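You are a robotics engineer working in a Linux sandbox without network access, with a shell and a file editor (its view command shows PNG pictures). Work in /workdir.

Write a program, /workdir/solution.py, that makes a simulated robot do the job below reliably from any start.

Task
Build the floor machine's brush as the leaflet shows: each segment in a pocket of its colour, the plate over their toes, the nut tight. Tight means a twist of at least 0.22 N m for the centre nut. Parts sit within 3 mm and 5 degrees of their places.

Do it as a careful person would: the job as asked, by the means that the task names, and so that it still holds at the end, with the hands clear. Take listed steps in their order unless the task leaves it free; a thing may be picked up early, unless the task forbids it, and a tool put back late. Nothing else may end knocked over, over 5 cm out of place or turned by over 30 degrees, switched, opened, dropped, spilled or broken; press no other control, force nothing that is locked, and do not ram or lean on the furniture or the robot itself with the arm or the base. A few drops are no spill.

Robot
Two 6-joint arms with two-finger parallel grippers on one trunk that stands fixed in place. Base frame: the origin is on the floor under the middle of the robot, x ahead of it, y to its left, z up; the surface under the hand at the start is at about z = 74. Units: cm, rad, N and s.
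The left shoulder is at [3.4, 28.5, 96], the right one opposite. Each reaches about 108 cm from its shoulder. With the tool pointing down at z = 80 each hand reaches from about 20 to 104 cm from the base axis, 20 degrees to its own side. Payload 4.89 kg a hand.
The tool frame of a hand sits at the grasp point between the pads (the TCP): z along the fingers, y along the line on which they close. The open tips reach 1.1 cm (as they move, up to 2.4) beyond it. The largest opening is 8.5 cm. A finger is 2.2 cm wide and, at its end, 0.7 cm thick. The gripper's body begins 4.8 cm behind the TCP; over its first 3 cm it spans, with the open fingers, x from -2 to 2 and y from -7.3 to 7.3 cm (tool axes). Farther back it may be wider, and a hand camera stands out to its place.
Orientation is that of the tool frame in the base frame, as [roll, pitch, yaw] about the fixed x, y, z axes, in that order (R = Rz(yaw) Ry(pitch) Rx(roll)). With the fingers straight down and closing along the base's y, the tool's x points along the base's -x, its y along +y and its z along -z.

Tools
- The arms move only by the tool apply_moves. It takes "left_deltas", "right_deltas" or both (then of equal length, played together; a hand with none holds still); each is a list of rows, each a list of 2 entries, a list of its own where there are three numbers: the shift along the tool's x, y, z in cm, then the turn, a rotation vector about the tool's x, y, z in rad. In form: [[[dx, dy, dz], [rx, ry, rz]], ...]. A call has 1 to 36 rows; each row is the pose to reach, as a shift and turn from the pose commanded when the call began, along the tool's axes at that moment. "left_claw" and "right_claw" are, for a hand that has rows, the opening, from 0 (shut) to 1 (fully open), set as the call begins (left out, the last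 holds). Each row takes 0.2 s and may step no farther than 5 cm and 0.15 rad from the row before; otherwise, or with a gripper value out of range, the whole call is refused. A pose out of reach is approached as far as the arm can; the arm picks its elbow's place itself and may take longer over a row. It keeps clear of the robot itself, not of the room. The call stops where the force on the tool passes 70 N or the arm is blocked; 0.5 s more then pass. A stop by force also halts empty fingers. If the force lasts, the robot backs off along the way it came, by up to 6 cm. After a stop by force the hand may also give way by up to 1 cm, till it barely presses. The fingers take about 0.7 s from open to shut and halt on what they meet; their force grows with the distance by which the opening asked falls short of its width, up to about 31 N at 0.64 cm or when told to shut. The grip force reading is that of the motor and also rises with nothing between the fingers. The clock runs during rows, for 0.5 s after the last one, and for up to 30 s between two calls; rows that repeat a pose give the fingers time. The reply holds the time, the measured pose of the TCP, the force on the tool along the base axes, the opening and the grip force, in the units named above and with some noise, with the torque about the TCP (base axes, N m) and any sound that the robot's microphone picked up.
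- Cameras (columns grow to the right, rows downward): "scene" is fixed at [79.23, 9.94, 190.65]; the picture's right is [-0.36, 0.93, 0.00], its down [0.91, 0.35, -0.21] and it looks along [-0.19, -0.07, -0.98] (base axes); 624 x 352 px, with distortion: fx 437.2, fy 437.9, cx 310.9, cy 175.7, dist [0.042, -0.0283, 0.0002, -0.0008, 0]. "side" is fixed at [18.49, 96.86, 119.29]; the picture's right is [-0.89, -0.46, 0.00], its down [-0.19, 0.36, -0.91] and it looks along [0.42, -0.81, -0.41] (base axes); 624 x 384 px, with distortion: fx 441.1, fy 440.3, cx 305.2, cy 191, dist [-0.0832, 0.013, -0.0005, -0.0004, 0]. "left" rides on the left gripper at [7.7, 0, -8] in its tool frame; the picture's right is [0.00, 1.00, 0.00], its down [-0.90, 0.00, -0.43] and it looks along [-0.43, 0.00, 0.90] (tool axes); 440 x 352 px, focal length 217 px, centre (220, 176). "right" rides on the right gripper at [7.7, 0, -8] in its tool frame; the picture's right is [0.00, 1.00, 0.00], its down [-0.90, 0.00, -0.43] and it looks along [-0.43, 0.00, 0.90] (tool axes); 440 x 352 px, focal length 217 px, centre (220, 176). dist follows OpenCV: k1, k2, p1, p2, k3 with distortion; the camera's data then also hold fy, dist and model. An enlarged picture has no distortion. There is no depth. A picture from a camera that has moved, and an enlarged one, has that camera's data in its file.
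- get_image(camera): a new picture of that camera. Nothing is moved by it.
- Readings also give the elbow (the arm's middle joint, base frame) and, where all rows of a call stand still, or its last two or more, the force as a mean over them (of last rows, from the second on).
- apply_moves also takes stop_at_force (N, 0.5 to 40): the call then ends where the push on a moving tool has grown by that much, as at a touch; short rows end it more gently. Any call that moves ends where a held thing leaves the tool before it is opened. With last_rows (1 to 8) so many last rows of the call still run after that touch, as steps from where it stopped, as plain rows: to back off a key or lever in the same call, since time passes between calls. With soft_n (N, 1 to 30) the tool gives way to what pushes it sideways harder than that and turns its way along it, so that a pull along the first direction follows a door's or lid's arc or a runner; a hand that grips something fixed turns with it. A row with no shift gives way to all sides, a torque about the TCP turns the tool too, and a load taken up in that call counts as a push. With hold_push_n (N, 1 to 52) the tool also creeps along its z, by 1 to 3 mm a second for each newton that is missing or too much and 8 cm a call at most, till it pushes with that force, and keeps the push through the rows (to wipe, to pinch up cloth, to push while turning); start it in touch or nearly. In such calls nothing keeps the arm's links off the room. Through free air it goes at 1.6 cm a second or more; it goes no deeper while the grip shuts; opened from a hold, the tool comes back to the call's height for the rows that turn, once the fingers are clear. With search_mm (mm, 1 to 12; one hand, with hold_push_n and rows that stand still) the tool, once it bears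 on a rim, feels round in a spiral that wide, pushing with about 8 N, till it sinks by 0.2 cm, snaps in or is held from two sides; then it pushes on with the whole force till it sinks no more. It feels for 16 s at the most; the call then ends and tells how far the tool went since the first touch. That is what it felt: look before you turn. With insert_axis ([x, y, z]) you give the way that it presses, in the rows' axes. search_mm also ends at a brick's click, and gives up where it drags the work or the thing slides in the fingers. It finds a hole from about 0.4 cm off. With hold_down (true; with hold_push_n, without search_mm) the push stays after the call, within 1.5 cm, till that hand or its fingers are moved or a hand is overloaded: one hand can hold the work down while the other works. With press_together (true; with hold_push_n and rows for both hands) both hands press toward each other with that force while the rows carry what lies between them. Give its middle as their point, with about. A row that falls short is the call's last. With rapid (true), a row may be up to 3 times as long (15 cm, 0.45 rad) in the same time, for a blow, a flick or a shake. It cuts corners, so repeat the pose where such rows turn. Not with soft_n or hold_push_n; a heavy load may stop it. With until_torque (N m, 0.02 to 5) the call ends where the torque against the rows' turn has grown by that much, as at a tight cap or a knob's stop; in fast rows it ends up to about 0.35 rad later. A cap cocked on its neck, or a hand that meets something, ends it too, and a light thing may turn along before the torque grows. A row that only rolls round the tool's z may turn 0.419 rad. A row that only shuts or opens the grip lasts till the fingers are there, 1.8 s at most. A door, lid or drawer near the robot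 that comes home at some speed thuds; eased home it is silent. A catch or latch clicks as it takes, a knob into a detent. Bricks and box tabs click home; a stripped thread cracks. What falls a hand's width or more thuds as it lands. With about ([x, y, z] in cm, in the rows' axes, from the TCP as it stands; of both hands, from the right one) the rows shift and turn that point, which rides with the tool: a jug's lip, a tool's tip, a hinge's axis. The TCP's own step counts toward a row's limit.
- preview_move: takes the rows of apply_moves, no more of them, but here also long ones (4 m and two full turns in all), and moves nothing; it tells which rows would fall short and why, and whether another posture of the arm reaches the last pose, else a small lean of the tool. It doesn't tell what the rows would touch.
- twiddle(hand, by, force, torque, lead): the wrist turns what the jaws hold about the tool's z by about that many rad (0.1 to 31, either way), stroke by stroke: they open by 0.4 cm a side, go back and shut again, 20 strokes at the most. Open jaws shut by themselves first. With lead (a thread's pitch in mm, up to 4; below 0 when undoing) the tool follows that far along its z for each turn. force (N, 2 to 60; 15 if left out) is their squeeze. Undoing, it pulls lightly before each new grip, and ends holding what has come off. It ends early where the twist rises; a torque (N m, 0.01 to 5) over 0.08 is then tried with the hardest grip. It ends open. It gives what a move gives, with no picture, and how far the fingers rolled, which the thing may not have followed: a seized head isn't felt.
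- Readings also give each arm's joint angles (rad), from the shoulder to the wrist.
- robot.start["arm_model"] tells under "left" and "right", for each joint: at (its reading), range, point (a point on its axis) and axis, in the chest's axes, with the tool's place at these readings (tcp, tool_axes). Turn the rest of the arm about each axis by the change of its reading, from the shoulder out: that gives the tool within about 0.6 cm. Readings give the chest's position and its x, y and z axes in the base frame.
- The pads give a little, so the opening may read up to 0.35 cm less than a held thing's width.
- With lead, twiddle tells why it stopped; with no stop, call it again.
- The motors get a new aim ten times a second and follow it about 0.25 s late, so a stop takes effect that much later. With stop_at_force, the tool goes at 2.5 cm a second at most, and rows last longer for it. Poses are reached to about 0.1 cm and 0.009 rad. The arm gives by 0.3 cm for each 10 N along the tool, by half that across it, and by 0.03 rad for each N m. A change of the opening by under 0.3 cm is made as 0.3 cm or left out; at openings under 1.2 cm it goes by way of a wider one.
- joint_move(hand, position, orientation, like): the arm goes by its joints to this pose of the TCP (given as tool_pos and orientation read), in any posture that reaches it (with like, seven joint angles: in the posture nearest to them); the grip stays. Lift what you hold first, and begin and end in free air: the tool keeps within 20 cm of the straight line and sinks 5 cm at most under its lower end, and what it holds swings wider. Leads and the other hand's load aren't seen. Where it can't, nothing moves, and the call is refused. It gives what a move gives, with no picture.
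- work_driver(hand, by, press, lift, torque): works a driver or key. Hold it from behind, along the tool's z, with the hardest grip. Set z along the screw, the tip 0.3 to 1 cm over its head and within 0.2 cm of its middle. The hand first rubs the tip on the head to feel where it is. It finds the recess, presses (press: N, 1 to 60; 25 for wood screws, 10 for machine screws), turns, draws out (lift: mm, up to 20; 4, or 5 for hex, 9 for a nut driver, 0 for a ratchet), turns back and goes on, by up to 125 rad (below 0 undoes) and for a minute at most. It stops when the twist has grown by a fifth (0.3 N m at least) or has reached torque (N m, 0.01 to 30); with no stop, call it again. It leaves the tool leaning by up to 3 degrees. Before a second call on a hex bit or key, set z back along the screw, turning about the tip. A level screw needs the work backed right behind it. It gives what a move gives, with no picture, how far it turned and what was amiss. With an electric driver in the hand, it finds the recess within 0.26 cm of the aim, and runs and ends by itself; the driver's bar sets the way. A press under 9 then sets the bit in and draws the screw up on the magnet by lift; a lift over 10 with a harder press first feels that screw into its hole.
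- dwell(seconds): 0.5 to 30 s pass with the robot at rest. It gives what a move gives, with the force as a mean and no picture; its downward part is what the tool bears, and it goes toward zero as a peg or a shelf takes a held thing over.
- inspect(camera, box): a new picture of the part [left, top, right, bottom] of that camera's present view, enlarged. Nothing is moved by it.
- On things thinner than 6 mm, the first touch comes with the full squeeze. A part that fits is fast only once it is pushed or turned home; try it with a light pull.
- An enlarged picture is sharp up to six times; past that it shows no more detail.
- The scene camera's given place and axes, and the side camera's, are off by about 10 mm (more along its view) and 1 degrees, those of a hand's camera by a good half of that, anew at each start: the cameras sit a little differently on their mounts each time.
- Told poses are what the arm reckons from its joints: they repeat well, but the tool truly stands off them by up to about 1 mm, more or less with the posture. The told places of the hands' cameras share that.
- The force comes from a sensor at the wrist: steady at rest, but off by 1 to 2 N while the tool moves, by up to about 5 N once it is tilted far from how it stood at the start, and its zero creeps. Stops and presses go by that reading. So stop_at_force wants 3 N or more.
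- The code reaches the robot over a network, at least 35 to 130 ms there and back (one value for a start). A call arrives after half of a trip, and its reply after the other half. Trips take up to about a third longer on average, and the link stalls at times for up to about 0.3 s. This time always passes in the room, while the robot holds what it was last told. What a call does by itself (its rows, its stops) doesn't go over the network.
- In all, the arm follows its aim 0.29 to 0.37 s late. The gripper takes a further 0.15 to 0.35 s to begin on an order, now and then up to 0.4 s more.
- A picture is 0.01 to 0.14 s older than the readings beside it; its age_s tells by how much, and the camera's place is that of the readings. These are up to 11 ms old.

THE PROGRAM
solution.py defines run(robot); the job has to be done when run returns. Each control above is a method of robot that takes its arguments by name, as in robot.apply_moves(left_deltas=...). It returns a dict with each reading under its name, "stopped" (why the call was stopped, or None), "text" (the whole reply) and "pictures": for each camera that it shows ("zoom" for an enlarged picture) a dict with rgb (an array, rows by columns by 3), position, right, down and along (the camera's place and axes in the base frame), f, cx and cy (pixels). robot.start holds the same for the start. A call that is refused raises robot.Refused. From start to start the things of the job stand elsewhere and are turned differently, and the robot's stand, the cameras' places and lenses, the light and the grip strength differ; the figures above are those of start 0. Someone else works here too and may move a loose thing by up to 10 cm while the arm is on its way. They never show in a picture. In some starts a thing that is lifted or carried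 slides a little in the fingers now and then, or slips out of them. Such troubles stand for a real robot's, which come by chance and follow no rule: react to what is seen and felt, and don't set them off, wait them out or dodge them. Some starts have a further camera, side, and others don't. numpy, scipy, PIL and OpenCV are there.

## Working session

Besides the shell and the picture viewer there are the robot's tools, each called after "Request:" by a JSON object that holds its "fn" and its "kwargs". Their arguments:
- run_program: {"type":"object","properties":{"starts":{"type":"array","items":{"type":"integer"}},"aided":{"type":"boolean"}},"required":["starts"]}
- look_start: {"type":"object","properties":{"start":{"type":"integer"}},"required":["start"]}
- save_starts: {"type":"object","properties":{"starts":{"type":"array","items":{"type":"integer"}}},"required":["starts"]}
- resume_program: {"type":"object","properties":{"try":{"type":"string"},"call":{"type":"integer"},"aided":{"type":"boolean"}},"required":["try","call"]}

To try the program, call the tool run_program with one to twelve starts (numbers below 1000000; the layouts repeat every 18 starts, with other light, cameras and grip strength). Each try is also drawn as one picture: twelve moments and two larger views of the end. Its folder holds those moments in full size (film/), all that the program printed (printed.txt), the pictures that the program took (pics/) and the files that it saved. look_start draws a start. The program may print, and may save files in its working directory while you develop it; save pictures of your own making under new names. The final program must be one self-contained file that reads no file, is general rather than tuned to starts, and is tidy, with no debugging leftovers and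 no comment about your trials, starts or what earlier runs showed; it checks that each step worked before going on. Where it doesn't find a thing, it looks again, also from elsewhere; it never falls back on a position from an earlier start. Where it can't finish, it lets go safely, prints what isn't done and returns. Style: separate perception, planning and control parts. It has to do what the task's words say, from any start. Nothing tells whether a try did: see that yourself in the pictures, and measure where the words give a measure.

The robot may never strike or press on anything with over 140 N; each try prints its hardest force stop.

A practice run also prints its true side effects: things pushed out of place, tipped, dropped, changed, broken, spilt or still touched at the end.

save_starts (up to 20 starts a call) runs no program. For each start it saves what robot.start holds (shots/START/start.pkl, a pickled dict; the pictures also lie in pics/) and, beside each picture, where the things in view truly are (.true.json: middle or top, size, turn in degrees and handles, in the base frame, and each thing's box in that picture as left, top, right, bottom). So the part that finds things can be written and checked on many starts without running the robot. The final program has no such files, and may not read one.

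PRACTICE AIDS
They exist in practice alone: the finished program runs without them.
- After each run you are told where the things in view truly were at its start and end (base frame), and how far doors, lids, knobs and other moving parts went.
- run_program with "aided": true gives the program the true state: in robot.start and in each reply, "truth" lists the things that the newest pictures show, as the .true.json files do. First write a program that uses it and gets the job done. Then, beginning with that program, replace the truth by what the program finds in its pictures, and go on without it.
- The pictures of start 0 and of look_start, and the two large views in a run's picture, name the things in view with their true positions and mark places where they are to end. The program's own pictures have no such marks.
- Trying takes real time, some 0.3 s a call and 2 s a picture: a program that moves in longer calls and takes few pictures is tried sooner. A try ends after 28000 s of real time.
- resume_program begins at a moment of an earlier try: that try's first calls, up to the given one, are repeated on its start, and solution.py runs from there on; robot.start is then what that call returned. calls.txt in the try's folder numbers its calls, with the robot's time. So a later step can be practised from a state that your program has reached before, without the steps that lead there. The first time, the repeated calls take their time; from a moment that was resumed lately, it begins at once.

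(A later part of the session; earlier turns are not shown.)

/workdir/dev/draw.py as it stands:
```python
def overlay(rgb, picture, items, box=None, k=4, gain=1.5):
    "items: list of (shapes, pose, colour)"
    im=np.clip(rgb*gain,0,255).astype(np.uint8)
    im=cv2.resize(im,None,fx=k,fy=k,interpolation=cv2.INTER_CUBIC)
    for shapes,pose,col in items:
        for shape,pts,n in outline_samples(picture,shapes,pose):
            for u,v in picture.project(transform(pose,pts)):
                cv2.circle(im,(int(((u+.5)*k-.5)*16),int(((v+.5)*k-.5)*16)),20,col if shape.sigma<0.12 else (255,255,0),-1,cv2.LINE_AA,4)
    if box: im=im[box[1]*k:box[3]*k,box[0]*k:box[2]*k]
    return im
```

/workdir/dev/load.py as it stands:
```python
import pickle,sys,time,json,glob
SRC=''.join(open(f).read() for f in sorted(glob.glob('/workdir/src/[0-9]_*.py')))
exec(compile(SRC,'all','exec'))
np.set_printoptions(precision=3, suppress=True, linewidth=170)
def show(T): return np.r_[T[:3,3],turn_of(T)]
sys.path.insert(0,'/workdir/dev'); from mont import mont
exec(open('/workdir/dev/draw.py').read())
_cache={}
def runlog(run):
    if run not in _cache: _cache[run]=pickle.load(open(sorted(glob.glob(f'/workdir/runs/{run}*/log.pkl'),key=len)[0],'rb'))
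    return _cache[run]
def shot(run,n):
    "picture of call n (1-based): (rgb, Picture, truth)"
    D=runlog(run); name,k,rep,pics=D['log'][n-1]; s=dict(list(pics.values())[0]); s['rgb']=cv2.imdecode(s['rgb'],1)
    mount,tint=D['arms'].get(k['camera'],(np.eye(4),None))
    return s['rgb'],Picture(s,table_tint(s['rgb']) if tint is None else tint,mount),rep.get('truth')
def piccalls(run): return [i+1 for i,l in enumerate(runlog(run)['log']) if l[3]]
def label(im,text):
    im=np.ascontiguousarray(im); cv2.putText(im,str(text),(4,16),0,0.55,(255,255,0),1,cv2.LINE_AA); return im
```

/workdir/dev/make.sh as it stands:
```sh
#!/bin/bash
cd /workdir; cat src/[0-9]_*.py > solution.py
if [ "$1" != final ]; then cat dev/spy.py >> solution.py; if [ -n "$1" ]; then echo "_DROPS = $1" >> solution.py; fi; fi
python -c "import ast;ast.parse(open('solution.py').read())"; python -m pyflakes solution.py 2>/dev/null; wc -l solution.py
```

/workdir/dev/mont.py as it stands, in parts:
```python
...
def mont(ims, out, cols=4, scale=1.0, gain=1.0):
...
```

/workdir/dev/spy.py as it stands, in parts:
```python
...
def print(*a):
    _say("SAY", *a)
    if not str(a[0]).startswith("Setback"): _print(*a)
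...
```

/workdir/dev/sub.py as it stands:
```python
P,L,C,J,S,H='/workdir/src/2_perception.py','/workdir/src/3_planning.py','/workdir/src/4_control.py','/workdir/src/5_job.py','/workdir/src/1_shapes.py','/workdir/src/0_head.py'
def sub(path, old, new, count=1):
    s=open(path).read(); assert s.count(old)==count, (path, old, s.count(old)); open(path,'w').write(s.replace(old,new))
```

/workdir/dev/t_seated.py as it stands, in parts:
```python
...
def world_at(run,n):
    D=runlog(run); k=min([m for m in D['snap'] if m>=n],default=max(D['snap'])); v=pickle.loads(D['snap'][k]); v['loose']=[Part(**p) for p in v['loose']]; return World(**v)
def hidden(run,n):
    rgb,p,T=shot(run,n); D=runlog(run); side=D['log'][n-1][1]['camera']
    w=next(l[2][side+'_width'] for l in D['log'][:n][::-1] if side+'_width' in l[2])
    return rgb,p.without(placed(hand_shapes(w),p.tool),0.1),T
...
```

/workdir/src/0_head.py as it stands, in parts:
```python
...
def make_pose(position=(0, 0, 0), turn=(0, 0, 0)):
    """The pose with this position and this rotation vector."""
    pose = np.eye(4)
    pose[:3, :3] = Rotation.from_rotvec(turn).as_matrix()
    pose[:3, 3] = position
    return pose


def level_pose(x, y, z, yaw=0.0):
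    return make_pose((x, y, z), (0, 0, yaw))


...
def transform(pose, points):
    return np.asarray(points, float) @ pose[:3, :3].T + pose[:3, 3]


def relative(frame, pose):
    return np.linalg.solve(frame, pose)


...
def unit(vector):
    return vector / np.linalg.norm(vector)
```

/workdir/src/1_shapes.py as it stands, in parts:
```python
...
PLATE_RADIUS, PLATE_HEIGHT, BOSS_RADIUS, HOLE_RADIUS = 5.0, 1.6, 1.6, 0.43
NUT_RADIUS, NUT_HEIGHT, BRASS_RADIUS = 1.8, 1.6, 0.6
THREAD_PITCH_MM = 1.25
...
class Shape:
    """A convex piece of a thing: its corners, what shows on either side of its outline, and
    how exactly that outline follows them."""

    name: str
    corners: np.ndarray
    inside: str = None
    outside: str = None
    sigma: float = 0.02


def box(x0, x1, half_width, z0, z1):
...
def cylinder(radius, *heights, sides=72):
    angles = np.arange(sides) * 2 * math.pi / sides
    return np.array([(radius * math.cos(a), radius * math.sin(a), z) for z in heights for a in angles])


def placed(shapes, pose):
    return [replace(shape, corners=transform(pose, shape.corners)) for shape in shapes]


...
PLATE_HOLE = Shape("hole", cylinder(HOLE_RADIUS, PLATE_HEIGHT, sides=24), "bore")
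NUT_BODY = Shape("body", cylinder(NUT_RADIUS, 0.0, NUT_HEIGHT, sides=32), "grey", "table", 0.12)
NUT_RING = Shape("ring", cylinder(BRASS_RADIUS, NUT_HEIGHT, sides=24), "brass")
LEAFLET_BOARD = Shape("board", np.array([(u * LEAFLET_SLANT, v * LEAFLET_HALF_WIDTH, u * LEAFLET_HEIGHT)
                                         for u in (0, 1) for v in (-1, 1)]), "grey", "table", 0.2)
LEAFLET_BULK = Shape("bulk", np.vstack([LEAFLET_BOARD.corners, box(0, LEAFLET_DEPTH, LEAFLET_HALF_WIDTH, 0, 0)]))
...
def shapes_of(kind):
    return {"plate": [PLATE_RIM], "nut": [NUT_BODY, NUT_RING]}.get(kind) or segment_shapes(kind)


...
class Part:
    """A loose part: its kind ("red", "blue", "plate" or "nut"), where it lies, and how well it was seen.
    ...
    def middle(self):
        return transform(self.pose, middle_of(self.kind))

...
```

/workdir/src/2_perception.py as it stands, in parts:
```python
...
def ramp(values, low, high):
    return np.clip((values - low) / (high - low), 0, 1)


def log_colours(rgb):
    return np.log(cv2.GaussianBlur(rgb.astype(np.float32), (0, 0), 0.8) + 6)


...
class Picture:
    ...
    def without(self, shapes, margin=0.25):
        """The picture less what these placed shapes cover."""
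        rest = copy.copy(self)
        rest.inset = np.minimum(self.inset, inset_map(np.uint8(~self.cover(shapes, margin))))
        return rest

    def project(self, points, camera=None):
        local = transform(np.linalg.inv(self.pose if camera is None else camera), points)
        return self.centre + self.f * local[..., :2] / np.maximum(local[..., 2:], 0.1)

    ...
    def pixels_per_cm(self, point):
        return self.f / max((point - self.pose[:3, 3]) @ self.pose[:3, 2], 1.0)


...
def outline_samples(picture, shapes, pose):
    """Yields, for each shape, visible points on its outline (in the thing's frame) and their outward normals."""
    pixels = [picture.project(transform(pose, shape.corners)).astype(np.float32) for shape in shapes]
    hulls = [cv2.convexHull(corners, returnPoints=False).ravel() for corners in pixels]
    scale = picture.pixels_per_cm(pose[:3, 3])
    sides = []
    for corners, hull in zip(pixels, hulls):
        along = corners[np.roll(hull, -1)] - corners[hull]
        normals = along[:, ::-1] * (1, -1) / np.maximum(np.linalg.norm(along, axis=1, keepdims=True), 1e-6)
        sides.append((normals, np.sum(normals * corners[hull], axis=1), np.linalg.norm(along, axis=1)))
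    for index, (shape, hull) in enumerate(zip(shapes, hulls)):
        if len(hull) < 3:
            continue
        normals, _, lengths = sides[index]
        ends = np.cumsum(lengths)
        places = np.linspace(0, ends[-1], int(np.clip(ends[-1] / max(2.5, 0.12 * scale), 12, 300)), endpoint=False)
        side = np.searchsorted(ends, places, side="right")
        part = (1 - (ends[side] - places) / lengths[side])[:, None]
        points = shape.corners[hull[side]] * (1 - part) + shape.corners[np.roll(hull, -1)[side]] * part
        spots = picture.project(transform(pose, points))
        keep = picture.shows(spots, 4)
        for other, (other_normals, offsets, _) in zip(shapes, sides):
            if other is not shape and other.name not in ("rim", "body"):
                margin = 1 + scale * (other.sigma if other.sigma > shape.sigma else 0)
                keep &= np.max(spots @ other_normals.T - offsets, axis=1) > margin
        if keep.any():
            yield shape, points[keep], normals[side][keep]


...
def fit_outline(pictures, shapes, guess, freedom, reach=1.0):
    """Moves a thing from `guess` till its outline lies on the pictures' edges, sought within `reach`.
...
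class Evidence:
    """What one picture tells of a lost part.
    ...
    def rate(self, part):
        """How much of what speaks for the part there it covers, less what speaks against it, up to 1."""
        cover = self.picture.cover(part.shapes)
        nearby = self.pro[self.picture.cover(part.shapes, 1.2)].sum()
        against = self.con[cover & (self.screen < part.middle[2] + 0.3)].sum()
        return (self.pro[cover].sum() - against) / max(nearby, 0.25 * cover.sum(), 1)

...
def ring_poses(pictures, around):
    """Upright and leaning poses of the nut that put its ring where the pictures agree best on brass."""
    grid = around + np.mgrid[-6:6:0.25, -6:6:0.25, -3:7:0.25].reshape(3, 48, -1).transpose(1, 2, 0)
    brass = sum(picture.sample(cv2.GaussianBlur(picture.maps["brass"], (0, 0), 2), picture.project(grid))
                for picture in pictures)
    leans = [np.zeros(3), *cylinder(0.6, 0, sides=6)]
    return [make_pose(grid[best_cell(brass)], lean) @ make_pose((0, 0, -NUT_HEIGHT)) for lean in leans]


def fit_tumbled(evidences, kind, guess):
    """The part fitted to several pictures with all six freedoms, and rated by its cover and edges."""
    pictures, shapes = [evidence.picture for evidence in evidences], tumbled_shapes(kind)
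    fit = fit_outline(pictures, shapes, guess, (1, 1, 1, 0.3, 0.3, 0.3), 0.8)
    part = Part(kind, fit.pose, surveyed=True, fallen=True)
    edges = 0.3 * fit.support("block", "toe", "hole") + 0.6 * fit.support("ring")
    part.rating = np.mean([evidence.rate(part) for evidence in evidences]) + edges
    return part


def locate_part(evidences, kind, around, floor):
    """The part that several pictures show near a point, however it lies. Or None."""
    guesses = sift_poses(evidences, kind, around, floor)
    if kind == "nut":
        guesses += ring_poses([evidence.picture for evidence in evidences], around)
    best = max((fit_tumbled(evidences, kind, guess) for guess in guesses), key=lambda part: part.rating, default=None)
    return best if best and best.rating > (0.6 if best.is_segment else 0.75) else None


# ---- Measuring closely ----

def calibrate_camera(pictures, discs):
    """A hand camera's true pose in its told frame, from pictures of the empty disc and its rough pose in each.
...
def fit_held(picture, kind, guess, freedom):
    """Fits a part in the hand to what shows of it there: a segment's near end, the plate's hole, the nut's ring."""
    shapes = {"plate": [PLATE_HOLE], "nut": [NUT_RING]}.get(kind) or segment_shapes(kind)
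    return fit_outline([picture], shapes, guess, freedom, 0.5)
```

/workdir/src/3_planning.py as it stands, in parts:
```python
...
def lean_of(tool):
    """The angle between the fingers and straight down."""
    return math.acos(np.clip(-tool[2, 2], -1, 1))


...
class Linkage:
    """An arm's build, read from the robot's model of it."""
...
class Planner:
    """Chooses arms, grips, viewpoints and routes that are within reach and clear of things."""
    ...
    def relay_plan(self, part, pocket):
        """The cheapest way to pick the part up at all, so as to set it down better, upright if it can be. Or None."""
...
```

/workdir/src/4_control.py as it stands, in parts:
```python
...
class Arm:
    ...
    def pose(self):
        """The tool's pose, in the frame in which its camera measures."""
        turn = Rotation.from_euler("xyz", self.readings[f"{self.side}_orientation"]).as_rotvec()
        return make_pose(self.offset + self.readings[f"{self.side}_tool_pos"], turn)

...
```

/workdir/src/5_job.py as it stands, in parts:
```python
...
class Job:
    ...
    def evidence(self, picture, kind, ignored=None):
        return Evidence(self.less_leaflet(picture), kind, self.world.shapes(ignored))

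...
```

View /workdir/view/m.png

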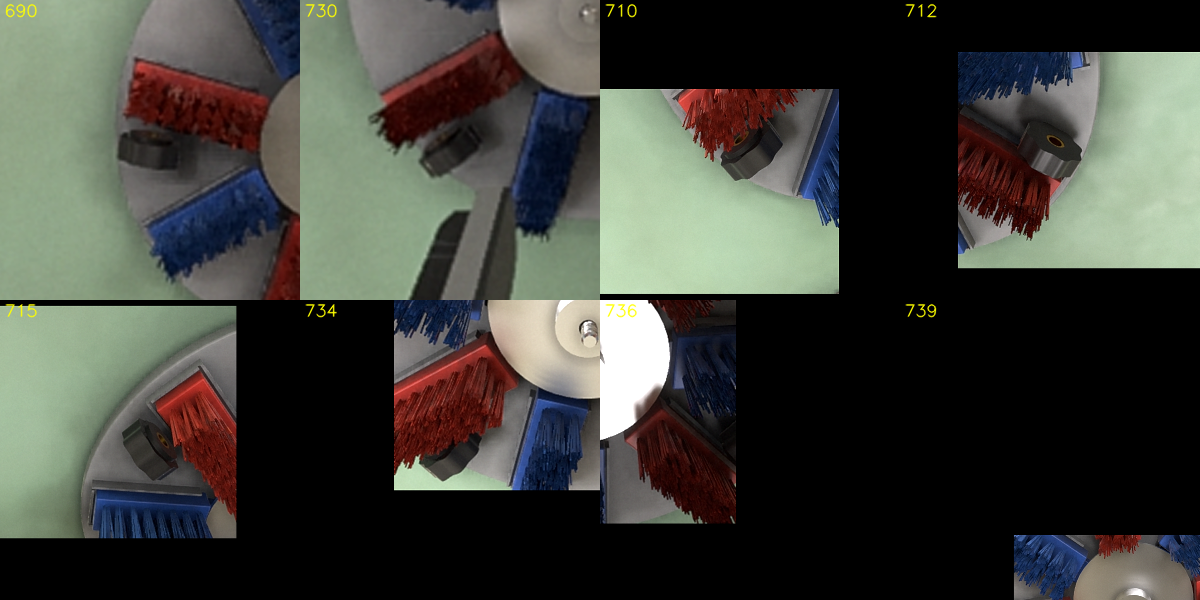

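```bash
cd /workdir && cat dev/t_survey.py; python - <<'EOF'
__name__='x'; exec(open('/workdir/dev/t_seated.py').read())
ims=[]
sel=[('016_start19',690),('016_start19',730),('016_start19',715)]
for s in (35,36,38,40,42):
    run=f'017_start{s}'; n=[int(l[1:].split()[0]) for l in open(f'/workdir/runs/{run}/trace.txt') if 'checked' in l][-1]; sel.append((run,n))
top=[];bot=[]
for run,n in sel:
    rgb,p,T=hidden(run,n); w=world_at(run,n); c=p.project(w.disc[:3,3]); r=int(17*p.pixels_per_cm(w.disc[:3,3]))
    M=np.array([[150/r,0,150-c[0]*150/r],[0,150/r,150-c[1]*150/r]]) if n!=715 else np.array([[.6,0,0],[0,.6,0]])
    tint=runlog(run)['arms'][runlog(run)['log'][n-1][1]['camera']][1]
    red,green,blue=np.moveaxis(log_colours(rgb)-tint.astype(np.float32),2,0)
    m=ramp(green,-0.6,-1.6)*p.maps['grey']*(p.inset>0)
    col=cv2.applyColorMap(np.uint8(m*255),cv2.COLORMAP_JET)[...,::-1]
    top.append(label(np.clip(cv2.warpAffine(rgb,M,(300,300))*1.3,0,255).astype(np.uint8),n)); bot.append(cv2.warpAffine(np.ascontiguousarray(col),M,(300,300)))
mont(top[:4]+bot[:4]+top[4:]+bot[4:],'/workdir/view/m.png',cols=4)
EOF
```

```text
__name__='x'; exec(open('/workdir/dev/t_seated.py').read())
# replay of scans and surveys for the kinds named: t_survey.py plate,nut RUN...
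kinds=sys.argv[1].split(',')
def truth_of(run,n,kind,near):
    best=None
    for l in runlog(run)['log'][:n][::-1]:
        ts=[t for t in (l[2].get('truth') or []) if (kind if kind not in COLOURS else 'segment') in t['name']] if l[3] else []
        if ts: t=min(ts,key=lambda t:np.hypot(*(np.array(t['centre'][:2])-near[:2]))); return t['centre'],t['yaw'],t['tilt']
def ev(w,p,kind):
    if kind not in COLOURS: w.loose=[q for q in w.loose if q.kind!=kind]
    return Evidence(p.without(placed([LEAFLET_BULK],w.leaflet)),kind,w.shapes())
for run in sys.argv[2:]:
    lines=open(sorted(glob.glob(f'/workdir/runs/{run}*/trace.txt'),key=len)[0]).read().split('\n'); pc=piccalls(run); scan=None; print('==',run)
    for i,l in enumerate(lines):
        m=re.match(r'\[(\d+) \d+s\] (SCAN|SURVEY) (\w+) \[([^\]]*)\]',l)
        if not m or m[3] not in kinds: continue
        n,kind,spot=int(m[1]),m[3],np.array(m[4].split(),float)
        if m[2]=='SCAN':
            scan=min(k for k in pc if k>n); w=world_at(run,scan); e=ev(w,hidden(run,scan)[1],kind); spots=e.spots(w.table,w.disc); tr=truth_of(run,scan,kind,spot)
            print(scan,'scan',kind,np.round(spots,0)[...,:2].tolist() if spots else [],tr, round(e.rate(w.clamping_plate()),2) if kind=='plate' else '')
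        else:
            end=int(next(x for x in lines[i:] if 'LOCATED' in x)[1:].split()[0]); ns=[k for k in pc if n<k<=end]; w=world_at(run,end); tr=truth_of(run,end,kind,spot)
            if not (np.hypot(*(spot[:2]-tr[0][:2]))<7 or any(np.linalg.norm(s-spot)<5 for s in spots)): continue
            evs=[ev(w,hidden(run,k)[1],kind) for k in [scan]+ns]; q=locate_part(evs,kind,spot,w.table)
            print('   survey',end,spot,q and (transform(q.pose,[0,0,2.55 if q.is_segment else 0.8]).round(2),round(math.degrees(yaw_of(q.pose))),round(math.degrees(math.acos(min(1,q.pose[2,2])))),round(q.rating,2)),tr)
```

View /workdir/view/m.png

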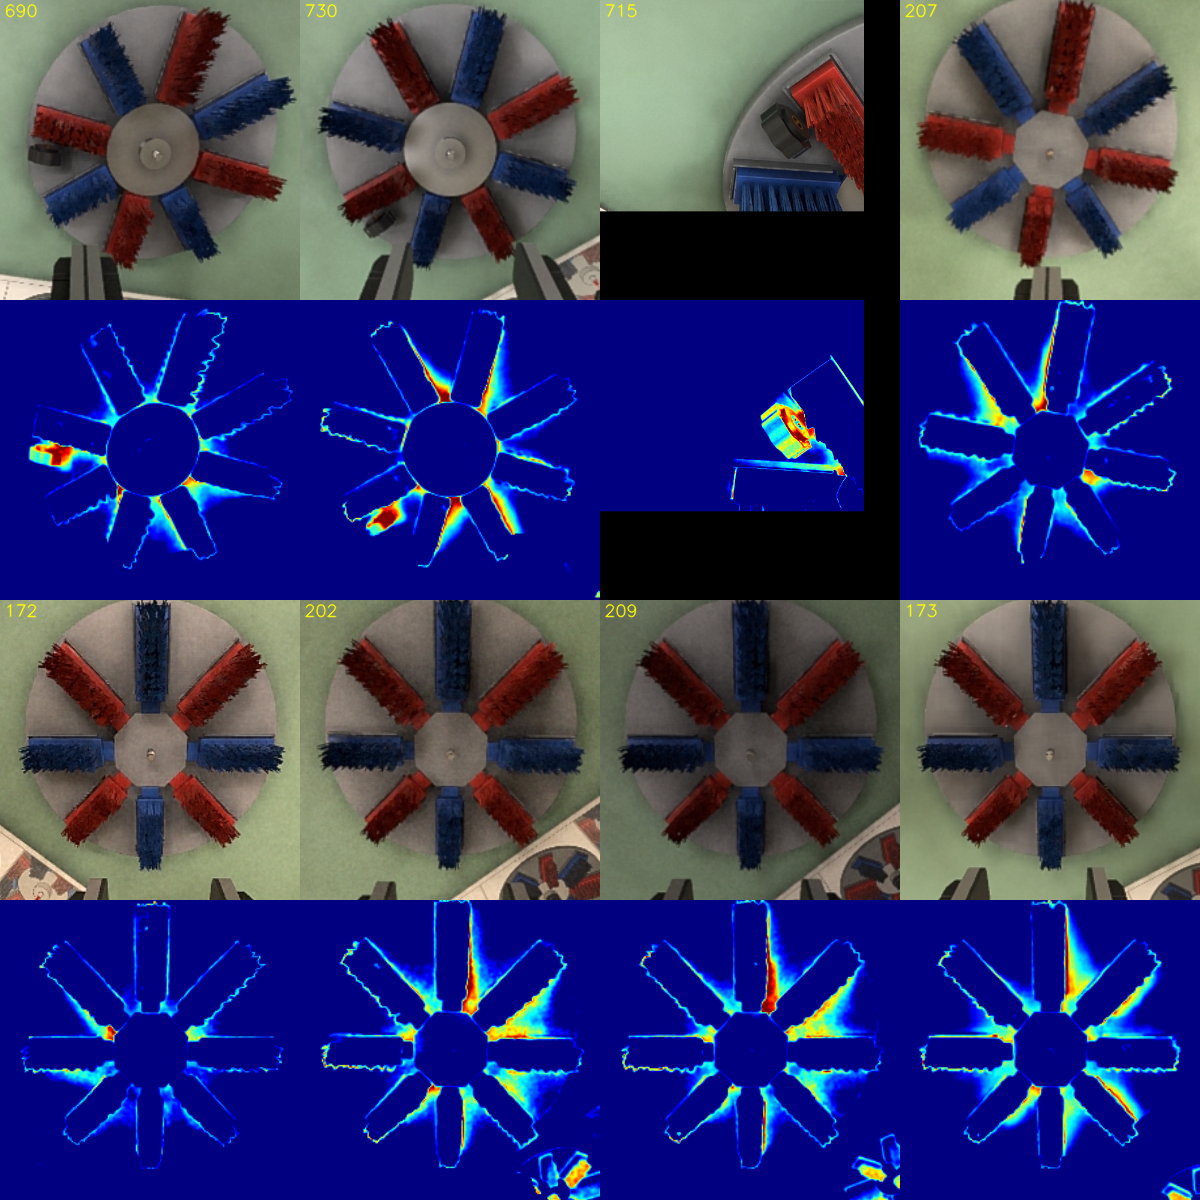

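```bash
cd /workdir && grep -h "LOCATED ('nut'" runs/01[3-7]*/trace.txt | cut -c1-110 | head -30; grep -l "LOCATED ('nut'" runs/01[3-7]*/trace.txt; python - <<'EOF'
__name__='x'; exec(open('/workdir/dev/t_seated.py').read())
ims=[]
run='016_start19'
for n in (710,712,715):
    rgb,p,T=hidden(run,n); P0=np.array([64.8,-15.4,77.2]); c=p.project(P0); r=3*p.pixels_per_cm(P0)
    M=np.array([[200/r,0,200-c[0]*200/r],[0,200/r,200-c[1]*200/r]])
    ims.append(label(np.clip(255*(cv2.warpAffine(rgb,M,(400,400),flags=cv2.INTER_CUBIC)/140.)**0.7,0,255).astype(np.uint8),n))
for run,n in (('016_start19',652),('016_start21',344),('017_start40',237)):
    n=min(k for k in piccalls(run) if k>=n)
    rgb,p,T=hidden(run,n); print(run,n,rgb.shape)
    if rgb.shape[0]>0: ims.append(label(np.clip(255*(cv2.resize(rgb[:352,44:396],(400,400))/160.)**0.7,0,255).astype(np.uint8),n))
mont(ims,'/workdir/view/m.png',cols=3)
EOF
```

```text
[548 1269s] LOCATED ('nut', '(63.45,-1.47,78.99,y63,t40)', 0.65, ([63.4, -1.4, 79.3], 43.0, 0))
[584 1365s] LOCATED ('nut', '(60.57,-9.05,74.94,y123,t171)', 0.66, ([56.1, -23.8, 74.8], 34.0, 0))
[273 616s] LOCATED ('nut', '(77.00,0.40,79.27,y12,t1)', 1.41, ([77.1, 0.4, 79.3], -157.0, 0))
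[297 683s] LOCATED ('nut', '(77.32,24.06,74.70,y-3,t4)', 1.4, ([77.2, 24.0, 74.8], -157.0, 0))
[319 736s] LOCATED ('nut', '(77.28,24.12,74.73,y17,t7)', 1.34, ([77.2, 24.0, 74.8], -154.0, 0))
[311 706s] LOCATED ('nut', '(85.26,-11.74,74.83,y-4,t2)', 1.49, ([85.4, -11.7, 74.8], 169.0, 0))
[333 759s] LOCATED ('nut', '(84.61,-11.70,74.82,y0,t2)', 1.46, ([84.8, -11.7, 74.8], 173.0, 0))
[591 1258s] LOCATED ('nut', '(81.50,-14.63,74.82,y-2,t3)', 1.51, ([81.7, -14.6, 74.8], 157.0, 0))
[429 979s] LOCATED ('nut', '(61.99,-26.66,75.86,y8,t89)', 0.94, ([61.9, -26.6, 75.8], -170.0, 90))
[451 1038s] LOCATED ('nut', '(61.92,-36.06,75.70,y146,t93)', 0.98, ([61.8, -35.9, 75.8], 143.0, 90))
[467 1074s] LOCATED ('nut', '(62.40,-40.84,74.84,y35,t15)', 1.33, ([62.2, -40.8, 74.8], -70.0, 180))
[490 1127s] LOCATED ('nut', '(62.91,-36.83,74.79,y-121,t1)', 1.39, ([62.8, -36.7, 74.8], -52.0, 0))
[274 561s] LOCATED ('nut', '(64.72,-1.56,76.19,y2,t2)', 1.46, ([64.7, -1.8, 76.2], -76.0, 0))
[461 1062s] LOCATED ('nut', '(62.14,-27.89,81.24,y-2,t6)', 1.37, ([62.2, -27.9, 81.2], 62.0, 7))
[482 1115s] LOCATED ('nut', '(53.32,-41.74,74.87,y27,t29)', 1.25, ([53.1, -42.0, 74.8], 62.0, 0))
[503 1166s] LOCATED ('nut', '(52.90,-42.21,74.75,y30,t14)', 1.3, ([52.8, -42.3, 74.8], 65.0, 0))
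[537 1244s] LOCATED ('nut', '(55.92,-36.82,74.81,y-2,t15)', 1.25, ([55.9, -37.0, 74.8], 57.0, 0))
[351 806s] LOCATED ('nut', '(82.36,-39.81,74.71,y-1,t2)', 1.45, ([82.3, -39.8, 74.8], -110.0, 0))
[59 110s] LOCATED ('nut', '(100.17,-21.17,74.73,y14,t4)', 1.46, ([100.1, -21.0, 74.8], -179.0, 0))
runs/014_start13/trace.txt
runs/015_start20/trace.txt
runs/015_start22/trace.txt
runs/015_start24/trace.txt
runs/015_start26/trace.txt
runs/015_start29/trace.txt
runs/016_start32/trace.txt
runs/017_start40/trace.txt
016_start19 652 (352, 440, 3)
016_start21 344 (352, 440, 3)
017_start40 248 (352, 440, 3)
```

View /workdir/view/m.png

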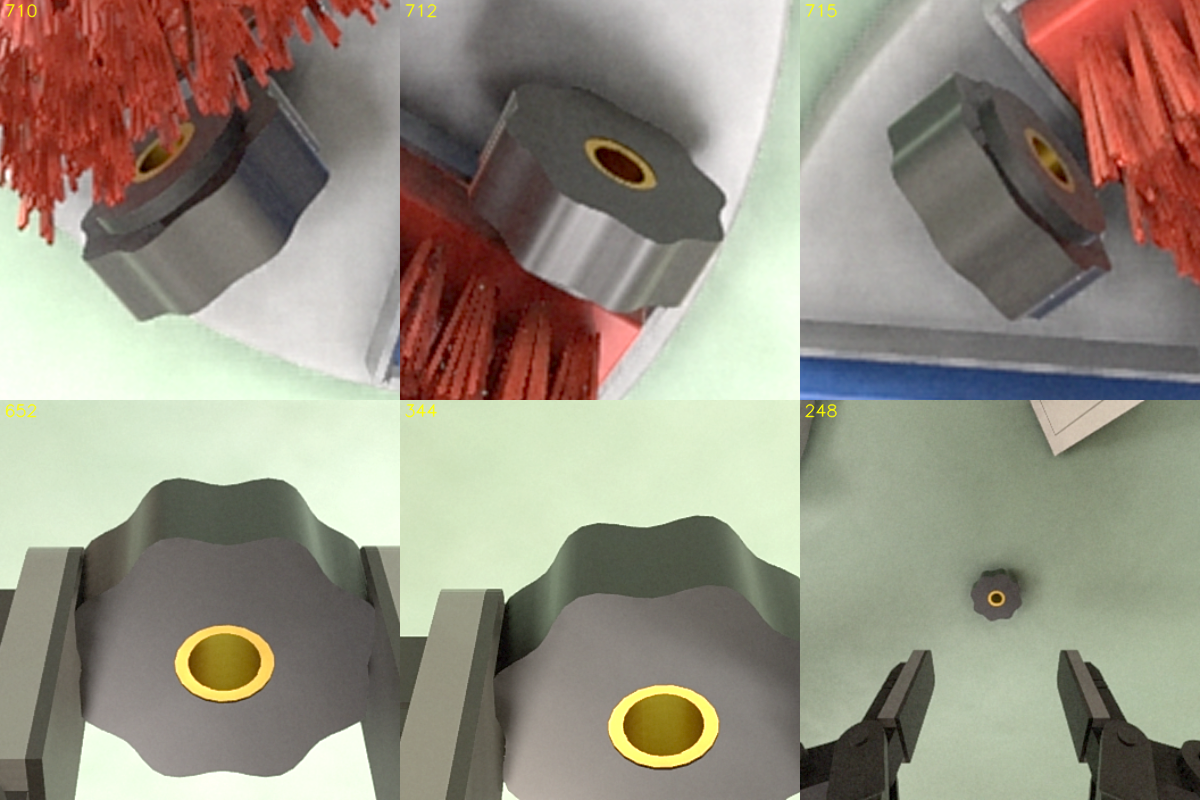

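```bash
cd /workdir && cp -r src /tmp/src_017 && cat > /tmp/e3.py <<'EOF'
exec(open('dev/sub.py').read())
sub(S, "NUT_RADIUS, NUT_HEIGHT, BRASS_RADIUS = 1.8, 1.6, 0.6", "NUT_RADIUS, NUT_HEIGHT, COLLAR_HEIGHT, BRASS_RADIUS = 1.8, 1.6, 0.3, 0.6")
sub(S, '''    how exactly that outline follows them."""
''', '''    how exactly that outline follows them. A flat piece shows only from the side that it is `facing`:
    1 for the thing's upper side, -1 for its underside."""
''')
sub(S, "    sigma: float = 0.02\n", "    sigma: float = 0.02\n    facing: int = 0\n")
sub(S, '''NUT_BODY = Shape("body", cylinder(NUT_RADIUS, 0.0, NUT_HEIGHT, sides=32), "grey", "table", 0.12)
NUT_RING = Shape("ring", cylinder(BRASS_RADIUS, NUT_HEIGHT, sides=24), "brass")
''', '''NUT_BODY = Shape("body", cylinder(NUT_RADIUS, COLLAR_HEIGHT, NUT_HEIGHT, sides=32), "grey", "table", 0.12)
NUT_RINGS = [Shape("ring", cylinder(BRASS_RADIUS, height, sides=24), "brass", facing=facing)
             for height, facing in ((NUT_HEIGHT, 1), (0.0, -1))]
''')
sub(S, "[NUT_BODY, NUT_RING]", "[NUT_BODY, *NUT_RINGS]")
sub(P, '"nut": [NUT_RING]}', '"nut": NUT_RINGS}')
sub(P, '''    pixels = [picture.project(transform(pose, shape.corners)).astype(np.float32) for shape in shapes]
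    hulls''', '''    eye = relative(pose, picture.pose)[:3, 3]
    shapes = [shape for shape in shapes
              if not shape.facing or shape.facing * unit(eye - shape.corners[0])[2] > 0.15]
    pixels = [picture.project(transform(pose, shape.corners)).astype(np.float32) for shape in shapes]
    hulls''')
sub(P, '''    """Upright and leaning poses of the nut that put its ring where the pictures agree best on brass."""''',
 '''    """Upright, leaning and lying poses of the nut that put a ring where the pictures agree best on brass."""''')
sub(P, "    leans = [np.zeros(3), *cylinder(0.6, 0, sides=6)]\n", "    leans = [np.zeros(3), *cylinder(0.6, 0, sides=6), *cylinder(math.pi / 2, 0, sides=12)]\n")
sub(P, '''    best = max((fit_tumbled(evidences, kind, guess) for guess in guesses), key=lambda part: part.rating, default=None)
    return best if best and best.rating > (0.6 if best.is_segment else 0.75) else None
''', '''    best = max((fit_tumbled(evidences, kind, guess) for guess in guesses), key=lambda part: part.rating, default=None)
    if best is None or best.rating < (0.6 if best.is_segment else 0.75):
        return None
    if kind == "nut":
        best.pose = orient_nut([evidence.picture for evidence in evidences], best.pose)
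    return best
''')
sub(P, '''def locate_part(''', '''def orient_nut(pictures, pose):
    """The nut in this pose or turned over: the collar sets the lobed body off toward the nut's top."""
    rings, body = (relative(pose, fit_outline(pictures, shapes, pose, (0.3, 0.3, 0.3, 0, 0, 0), 0.4).pose)[2, 3]
                   for shapes in (NUT_RINGS, [NUT_BODY]))
    if rings - body < COLLAR_HEIGHT / 2:
        return pose
    return pose @ make_pose((0, 0, NUT_HEIGHT + rings), (math.pi, 0, 0))


def locate_part(''')
EOF
python /tmp/e3.py; dev/make.sh final; cat > dev/t_nut.py <<'EOF'
__name__='x'; exec(open('/workdir/dev/t_seated.py').read())
import time, solution as S_
_o=S_.orient_nut
def spy(pics,pose):
    r,b=(relative(pose, fit_outline(pics, s, pose, (0.3, 0.3, 0.3, 0, 0, 0), 0.4).pose)[2, 3] for s in (NUT_RINGS,[NUT_BODY])); out.append(round(r-b,2)); return _o(pics,pose)
S_.orient_nut=spy
for run in sys.argv[1:]:
  for f in sorted(glob.glob(f'/workdir/runs/{run}*/trace.txt')):
    run=f.split('/')[-2]; lines=open(f).read().split('\n'); pc=piccalls(run); scan=None
    for i,l in enumerate(lines):
        m=re.match(r'\[(\d+) \d+s\] (SCAN|SURVEY) nut \[([^\]]*)\]',l)
        if not m: continue
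        n,spot=int(m[1]),np.array(m[3].split(),float)
        if m[2]=='SCAN': scan=min(k for k in pc if k>n); continue
        end=int(next(x for x in lines[i:] if 'LOCATED' in x)[1:].split()[0]); ns=[k for k in pc if n<k<=end]; w=world_at(run,end)
        tr=next(([t['centre'],t['yaw'],t['tilt']] for l in runlog(run)['log'][:end][::-1] if l[3] for t in (l[2].get('truth') or []) if 'nut' in t['name']),None)
        w.loose=[q for q in w.loose if q.kind!='nut']; out=[]; t0=time.time()
        evs=[Evidence(hidden(run,k)[1].without(placed([LEAFLET_BULK],w.leaflet)),'nut',w.shapes()) for k in [scan]*bool(scan)+ns]; q=locate_part(evs,'nut',spot,w.table)
        if q or (tr and np.hypot(*(spot[:2]-tr[0][:2]))<5):
            print(run[1:],end,q and (np.round(q.middle-tr[0],1).tolist(),np.round(q.pose[:3,2],1).tolist(),round(float(q.rating),2),float(out[-1])),tr[1:],f'{time.time()-t0:.0f}s')
    _cache.clear()
EOF
cat dev/load.py | head -8; python dev/t_nut.py 015 016 017 2>&1 | cut -c1-150
```

```text
1915 solution.py
import pickle,sys,time,json,glob
SRC=''.join(open(f).read() for f in sorted(glob.glob('/workdir/src/[0-9]_*.py')))
exec(compile(SRC,'all','exec'))
np.set_printoptions(precision=3, suppress=True, linewidth=170)
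def show(T): return np.r_[T[:3,3],turn_of(T)]
sys.path.insert(0,'/workdir/dev'); from mont import mont
exec(open('/workdir/dev/draw.py').read())
_cache={}
Traceback (most recent call last):
  File "/workdir/dev/t_nut.py", line 20, in <module>
    print(run[1:],end,q and (np.round(q.middle-tr[0],1).tolist(),np.round(q.pose[:3,2],1).tolist(),round(float(q.rating),2),float(out[-1])),tr[1:],f'{
                                                                                                                                  ~~~^^^^
IndexError: list index out of range
```

```bash
cd /workdir && sed -i 's/^import time, solution as S_/import time/; s/^_o=S_.orient_nut/_o=orient_nut/; s/^S_.orient_nut=spy/orient_nut=spy/' dev/t_nut.py && python dev/t_nut.py 015 016 017 2>&1 | cut -c1-150
```

```text
15_start20 273 ([-0.1, 0.0, -0.0], [-0.0, 0.0, 1.0], 1.41, -0.0) [-157.0, 0] 2s
15_start20 297 ([0.1, 0.0, -0.1], [-0.0, 0.0, 1.0], 1.4, 0.02) [-157.0, 0] 2s
15_start20 319 ([0.2, 0.2, -0.1], [-0.2, -0.2, 1.0], 1.36, 0.08) [-154.0, 0] 2s
15_start22 311 ([-0.1, -0.0, 0.0], [-0.0, 0.0, 1.0], 1.5, 0.07) [169.0, 0] 2s
15_start22 333 ([-0.2, -0.0, 0.0], [-0.0, 0.0, 1.0], 1.47, 0.08) [173.0, 0] 2s
15_start22 591 ([-0.2, -0.0, 0.0], [-0.0, -0.0, 1.0], 1.51, 0.06) [157.0, 0] 2s
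15_start24 429 ([0.1, -0.2, -0.1], [-0.2, 1.0, -0.0], 1.4, 0.06) [-170.0, 90] 2s
15_start24 451 ([0.1, -0.2, -0.1], [0.6, 0.8, 0.1], 1.35, -0.03) [143.0, 90] 2s
15_start24 467 ([0.2, -0.0, 0.0], [0.2, 0.2, -1.0], 1.33, 0.36) [-70.0, 180] 2s
15_start24 490 ([0.2, -0.1, 0.0], [-0.1, -0.1, 1.0], 1.42, 0.18) [-52.0, 0] 2s
15_start26 274 ([0.0, 0.2, -0.0], [0.1, 0.0, -1.0], 1.47, 0.04) [-76.0, 0] 2s
15_start29 461 ([-0.1, 0.0, 0.0], [0.1, -0.1, 1.0], 1.39, -0.07) [62.0, 7] 2s
15_start29 482 ([0.2, 0.2, 0.0], [-0.4, -0.3, 0.9], 1.26, 0.04) [62.0, 0] 2s
15_start29 503 ([0.1, 0.1, -0.1], [-0.2, -0.1, 1.0], 1.3, 0.02) [65.0, 0] 2s
15_start29 537 ([-0.0, 0.1, -0.0], [-0.1, -0.1, 1.0], 1.25, 0.04) [57.0, 0] 2s
16_start19 715 ([-0.1, -0.0, -0.1], [1.0, 0.1, 0.0], 0.9, 0.29) [94.0, 90] 2s
16_start32 351 ([0.0, -0.0, -0.1], [0.0, 0.0, 1.0], 1.47, 0.06) [-110.0, 0] 2s
17_start40 59 ([0.1, -0.2, -0.1], [-0.1, 0.0, 1.0], 1.49, 0.17) [-179.0, 0] 2s
```

```bash
cd /workdir && cat > /tmp/e4.py <<'EOF'
exec(open('dev/sub.py').read())
s=open(P).read(); a=s.index('def orient_nut'); b=s.index('def locate_part')
s=s[:a]+'''def orient_nut(pictures, pose):
    """The nut in this pose or turned over. Its collar sets the lobed body off from the rings' middle."""
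    turn_over = make_pose((0, 0, NUT_HEIGHT), (math.pi, 0, 0))
    pose = pose @ turn_over if pose[2, 2] < 0 else pose
    body = fit_outline(pictures, [NUT_BODY], pose, (0.3, 0.3, 0.3, 0, 0, 0), 0.4).pose
    return pose @ turn_over if relative(pose, body)[2, 3] < -0.65 * COLLAR_HEIGHT else pose


'''+s[b:]
open(P,'w').write(s)
sub(P, '''def fit_tumbled(evidences, kind, guess):
    """The part fitted to several pictures with all six freedoms, and rated by its cover and edges."""
''', '''def fit_tumbled(evidences, kind, guess, floor):
    """The part fitted to several pictures with all six freedoms, and rated by its cover, edges and footing."""
''')
sub(P, '''    part.rating = np.mean([evidence.rate(part) for evidence in evidences]) + edges
''', '''    sunk = max(floor - min(shape.corners[:, 2].min() for shape in part.shapes), 0)
    part.rating = np.mean([evidence.rate(part) for evidence in evidences]) + edges - 0.2 * sunk
''')
sub(P, '''    best = max((fit_tumbled(evidences, kind, guess) for guess in guesses), key=lambda part: part.rating, default=None)
''', '''    parts = [fit_tumbled(evidences, kind, guess, floor) for guess in guesses]
    best = max(parts, key=lambda part: part.rating, default=None)
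''')
EOF
python /tmp/e4.py; python - <<'EOF'
s=open('/workdir/dev/t_nut.py').read()
a=s.index('    r,b=('); b=s.index('orient_nut=spy')
s=s[:a]+'''    q=pose@make_pose((0,0,NUT_HEIGHT),(math.pi,0,0)) if pose[2,2]<0 else pose
    out.append(round(-relative(q,fit_outline(pics,[NUT_BODY],q,(0.3,0.3,0.3,0,0,0),0.4).pose)[2,3],2)); return _o(pics,pose)
'''+s[b:]
open('/workdir/dev/t_nut.py','w').write(s)
EOF
python dev/t_nut.py 015 016 017 2>&1 | cut -c1-150
```

```text
15_start20 273 ([-0.1, 0.0, -0.0], [-0.0, 0.0, 1.0], 1.41, -0.0) [-157.0, 0] 2s
15_start20 297 ([0.1, 0.0, -0.1], [-0.0, 0.0, 1.0], 1.39, 0.01) [-157.0, 0] 2s
15_start20 319 ([0.2, 0.2, -0.1], [-0.2, -0.2, 1.0], 1.32, 0.04) [-154.0, 0] 2s
15_start22 311 ([-0.1, -0.0, 0.0], [-0.0, 0.0, 1.0], 1.5, 0.07) [169.0, 0] 2s
15_start22 333 ([-0.2, -0.0, 0.0], [-0.0, 0.0, 1.0], 1.46, 0.07) [173.0, 0] 2s
15_start22 591 ([-0.2, -0.0, 0.0], [-0.0, -0.0, 1.0], 1.51, 0.06) [157.0, 0] 2s
15_start24 429 ([0.1, -0.2, -0.1], [-0.2, 1.0, -0.0], 1.38, 0.26) [-170.0, 90] 2s
15_start24 451 ([0.1, -0.2, -0.1], [0.6, 0.8, 0.1], 1.33, -0.03) [143.0, 90] 2s
15_start24 467 ([0.2, -0.0, 0.0], [0.2, 0.2, -1.0], 1.3, 0.33) [-70.0, 180] 2s
15_start24 490 ([0.1, -0.1, -0.0], [-0.0, -0.0, 1.0], 1.4, 0.09) [-52.0, 0] 2s
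15_start26 274 ([0.0, 0.2, -0.0], [-0.1, -0.0, 1.0], 1.47, 0.06) [-76.0, 0] 2s
15_start29 461 ([-0.1, 0.0, 0.0], [0.1, -0.1, 1.0], 1.39, -0.07) [62.0, 7] 2s
15_start29 482 ([-0.0, 0.0, -0.0], [-0.0, -0.0, 1.0], 1.25, 0.01) [62.0, 0] 2s
15_start29 503 ([-0.1, -0.0, -0.0], [-0.0, 0.0, 1.0], 1.27, -0.0) [65.0, 0] 2s
15_start29 537 ([-0.1, 0.0, -0.0], [-0.0, -0.0, 1.0], 1.24, 0.01) [57.0, 0] 2s
16_start19 715 ([-0.1, -0.0, -0.1], [1.0, 0.1, 0.0], 0.9, -0.0) [94.0, 90] 2s
16_start32 351 ([0.0, -0.0, -0.1], [0.0, 0.0, 1.0], 1.45, 0.06) [-110.0, 0] 2s
17_start40 59 ([0.1, -0.2, -0.1], [-0.1, -0.0, 1.0], 1.47, 0.1) [-179.0, 0] 2s
```

```bash
cd /workdir && cat dev/t_rescue.py | head -20; cat > dev/t_wedge.py <<'EOF'
__name__='x'; exec(open('/workdir/dev/t_seated.py').read())
st=pickle.load(open('/workdir/shots/0/start.pkl','rb')); chest=np.eye(4); chest[:3,3]=st['chest position']
for run,n in (('016_start19',715),('017_start38',240)):
    w=world_at(run,n); w.loose=[]; pl=Planner(w,{s:Linkage(st['arm_model'][s],chest) for s in ('left','right')})
    if n==715:
        q=Part('nut',make_pose((64.7,-15.4,77.1))@level_pose(0,0,0,0.08)@make_pose(turn=(0,math.pi/2,0))@make_pose((0,0,-0.8)),fallen=True); w.loose=[q]; p=pl.relay_plan(q,None); print('real',p and (round(p.cost,1),round(lean_of(p.grasp),2)))
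    for name,rot,h in (('up',(0,0,0),0.8),('flip',(math.pi,0,0),0.8),('side-tang',(math.pi/2,0,0),1.8),('side-rad',(0,math.pi/2,0),1.8)):
        row=[]
        for r in (7.5,8.5,9.5,10.5,11.5,12.5):
            ok=0
            for k in range(0,8,2):
                q=Part('nut',w.disc@level_pose(0,0,0,(k+.5)*math.pi/4)@make_pose((r,0,h),rot)@make_pose((0,0,-0.8)),fallen=True); w.loose=[q]
                ok+=pl.relay_plan(q,None) is not None
            row.append(ok)
        print(run,name,row)
EOF
ls shots | head -3; time python dev/t_wedge.py
```

```text
exec(open('/workdir/dev/load.py').read())
LAY=pickle.load(open('dev/layouts.pkl','rb')); rng=np.random.default_rng(1); chest=make_pose((0,0,96))
for i,(T,leaf,model) in list(LAY.items())[:int(sys.argv[1])]:
    w=World(leaflet=leaf)
    for t in T:
        if 'disc' in t['name']: w.disc=level_pose(*t['centre'][:2],75.4,math.radians(t['yaw']))
        for k in ('plate','nut'):
            if k in t['name']: w.note(Part(k,level_pose(*t['centre'][:2],74)))
    for t,c in zip([t for t in T if 'segment' in t['name']],['red','blue']*4): w.note(Part(c,level_pose(*t['centre'][:2],74,math.radians(t['yaw']))))
    P=Planner(w,{h:Linkage(model[h],chest) for h in ('left','right')}); line=''; t0=time.time()
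    direct=[P.plan(p,0) for p in w.loose]
    line+=' '.join('-' if d is None else f'{d.cost:.0f}' for d in direct)+' | '
    for part in [w.loose_of('red')[0],w.loose_of('blue')[-1],w.loose_of('nut')[0]]:
        w.loose.remove(part)
        pose=part.pose@make_pose((0,2.5 if part.is_segment else 0,1.5 if part.is_segment else 1.75),(1.62,0,0)); q=Part(part.kind,pose,fallen=True,surveyed=True)
        for _ in range(3):
            w.loose.append(q); p=P.relay_plan(q,0 if q.is_segment else None); w.loose.remove(q)
            if p is None: line+='NONE'; break
            spot=P.free_spot(p); line+=f'{p.side[0]}{p.cost:.0f}/w{p.grip.width}/{math.degrees(lean_of(p.grasp)):.0f}>{math.degrees(lean_of(p.rest@p.grip.held)):.0f}'
            if spot is None: line+='NOSPOT'; break
0
1
10
real (np.float64(209.7), 0.0)
016_start19 up [0, 0, 0, 4, 4, 4]
016_start19 flip [0, 0, 0, 4, 4, 4]
016_start19 side-tang [0, 0, 0, 4, 4, 4]
016_start19 side-rad [0, 0, 0, 0, 0, 3]
017_start38 up [0, 0, 0, 4, 4, 4]
017_start38 flip [0, 0, 0, 4, 4, 4]
017_start38 side-tang [0, 0, 0, 4, 4, 4]
017_start38 side-rad [0, 0, 0, 0, 0, 3]
real	0m26.913s
user	0m26.634s
sys	0m0.077s
```

```bash
cd /workdir && timeout 550 python dev/t_survey.py red,blue,plate 017_start39 017_start41 017_start35 016_start21 016_start25 2>&1 | grep -E "survey|==" | cut -c1-170
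```

```text
== 017_start39
   survey 52 [63.  -1.8 76. ] None ([64.0, -1.9, 77.6], -175.0, 93)
   survey 74 [71.2 18.  76. ] None ([71.6, 18.1, 76.5], -175.0, 0)
== 017_start41
   survey 68 [79.2  9.2 76. ] None ([78.7, 10.5, 79.7], 82.0, 26)
   survey 92 [76.8 35.8 76. ] None ([76.8, 35.3, 76.5], 82.0, 0)
   survey 151 [ 82.  -30.2  76. ] None ([81.6, -30.0, 76.5], -37.0, 0)
   survey 170 [ 81.5 -30.   76. ] None ([81.6, -30.0, 76.5], -36.0, 0)
   survey 189 [ 82.  -30.5  76. ] None ([81.4, -30.1, 76.5], -36.0, 0)
== 017_start35
   survey 187 [82.7 23.2 74.1] (array([82.67, 23.22, 74.78]), 56, 1, np.float64(1.23)) ([82.6, 23.2, 74.8], -88.0, 0)
   survey 205 [82.6 23.1 74.1] (array([82.57, 23.13, 74.77]), 150, 1, np.float64(1.23)) ([82.5, 23.1, 74.8], -80.0, 0)
== 016_start21
   survey 125 [ 71.5 -27.8  76. ] None ([71.1, -28.5, 75.4], 29.0, 93)
   survey 150 [ 71. -33.  76.] None ([71.1, -33.6, 76.5], 74.0, 0)
   survey 176 [75.5 -2.2 76. ] (array([72.18, -3.38, 77.51]), 45, 71, np.float32(1.11)) ([72.4, -3.5, 77.6], 45.0, 73)
   survey 183 [68.8 -4.2 76. ] None ([72.4, -3.5, 77.6], 45.0, 73)
   survey 207 [71. 15. 76.] None ([70.6, 15.0, 75.4], -1.0, 93)
   survey 233 [70.5 15.  76. ] None ([70.4, 14.9, 76.5], 0.0, 0)
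   survey 263 [56.5 20.  76. ] None ([56.1, 19.1, 76.5], 51.0, 0)
== 016_start25
   survey 74 [75.5 -3.8 75.9] (array([75.53, -0.53, 78.35]), 91, 5, np.float32(0.96)) ([75.5, -0.5, 77.9], 90.0, 0)
   survey 115 [ 74.  -31.8  75.9] None ([74.6, -31.2, 75.4], -121.0, 93)
   survey 140 [ 71.  -32.8  75.9] None ([71.4, -32.4, 76.5], -121.0, 0)
   survey 178 [71.2  5.5 75.9] None ([69.3, 5.4, 76.3], 178.0, 117)
   survey 204 [68.  18.  75.9] None ([68.5, 18.5, 75.4], -137.0, 93)
   survey 229 [68.  18.2 75.9] None ([68.0, 17.4, 76.5], 88.0, 0)
   survey 309 [ 81.5 -27.2  75.9] None ([82.0, -27.8, 76.5], -64.0, 0)
   survey 347 [92.9 21.3 74.1] (array([92.9 , 21.35, 74.76]), 173, 1, np.float64(1.24)) ([93.0, 21.4, 74.8], -127.0, 0)
```

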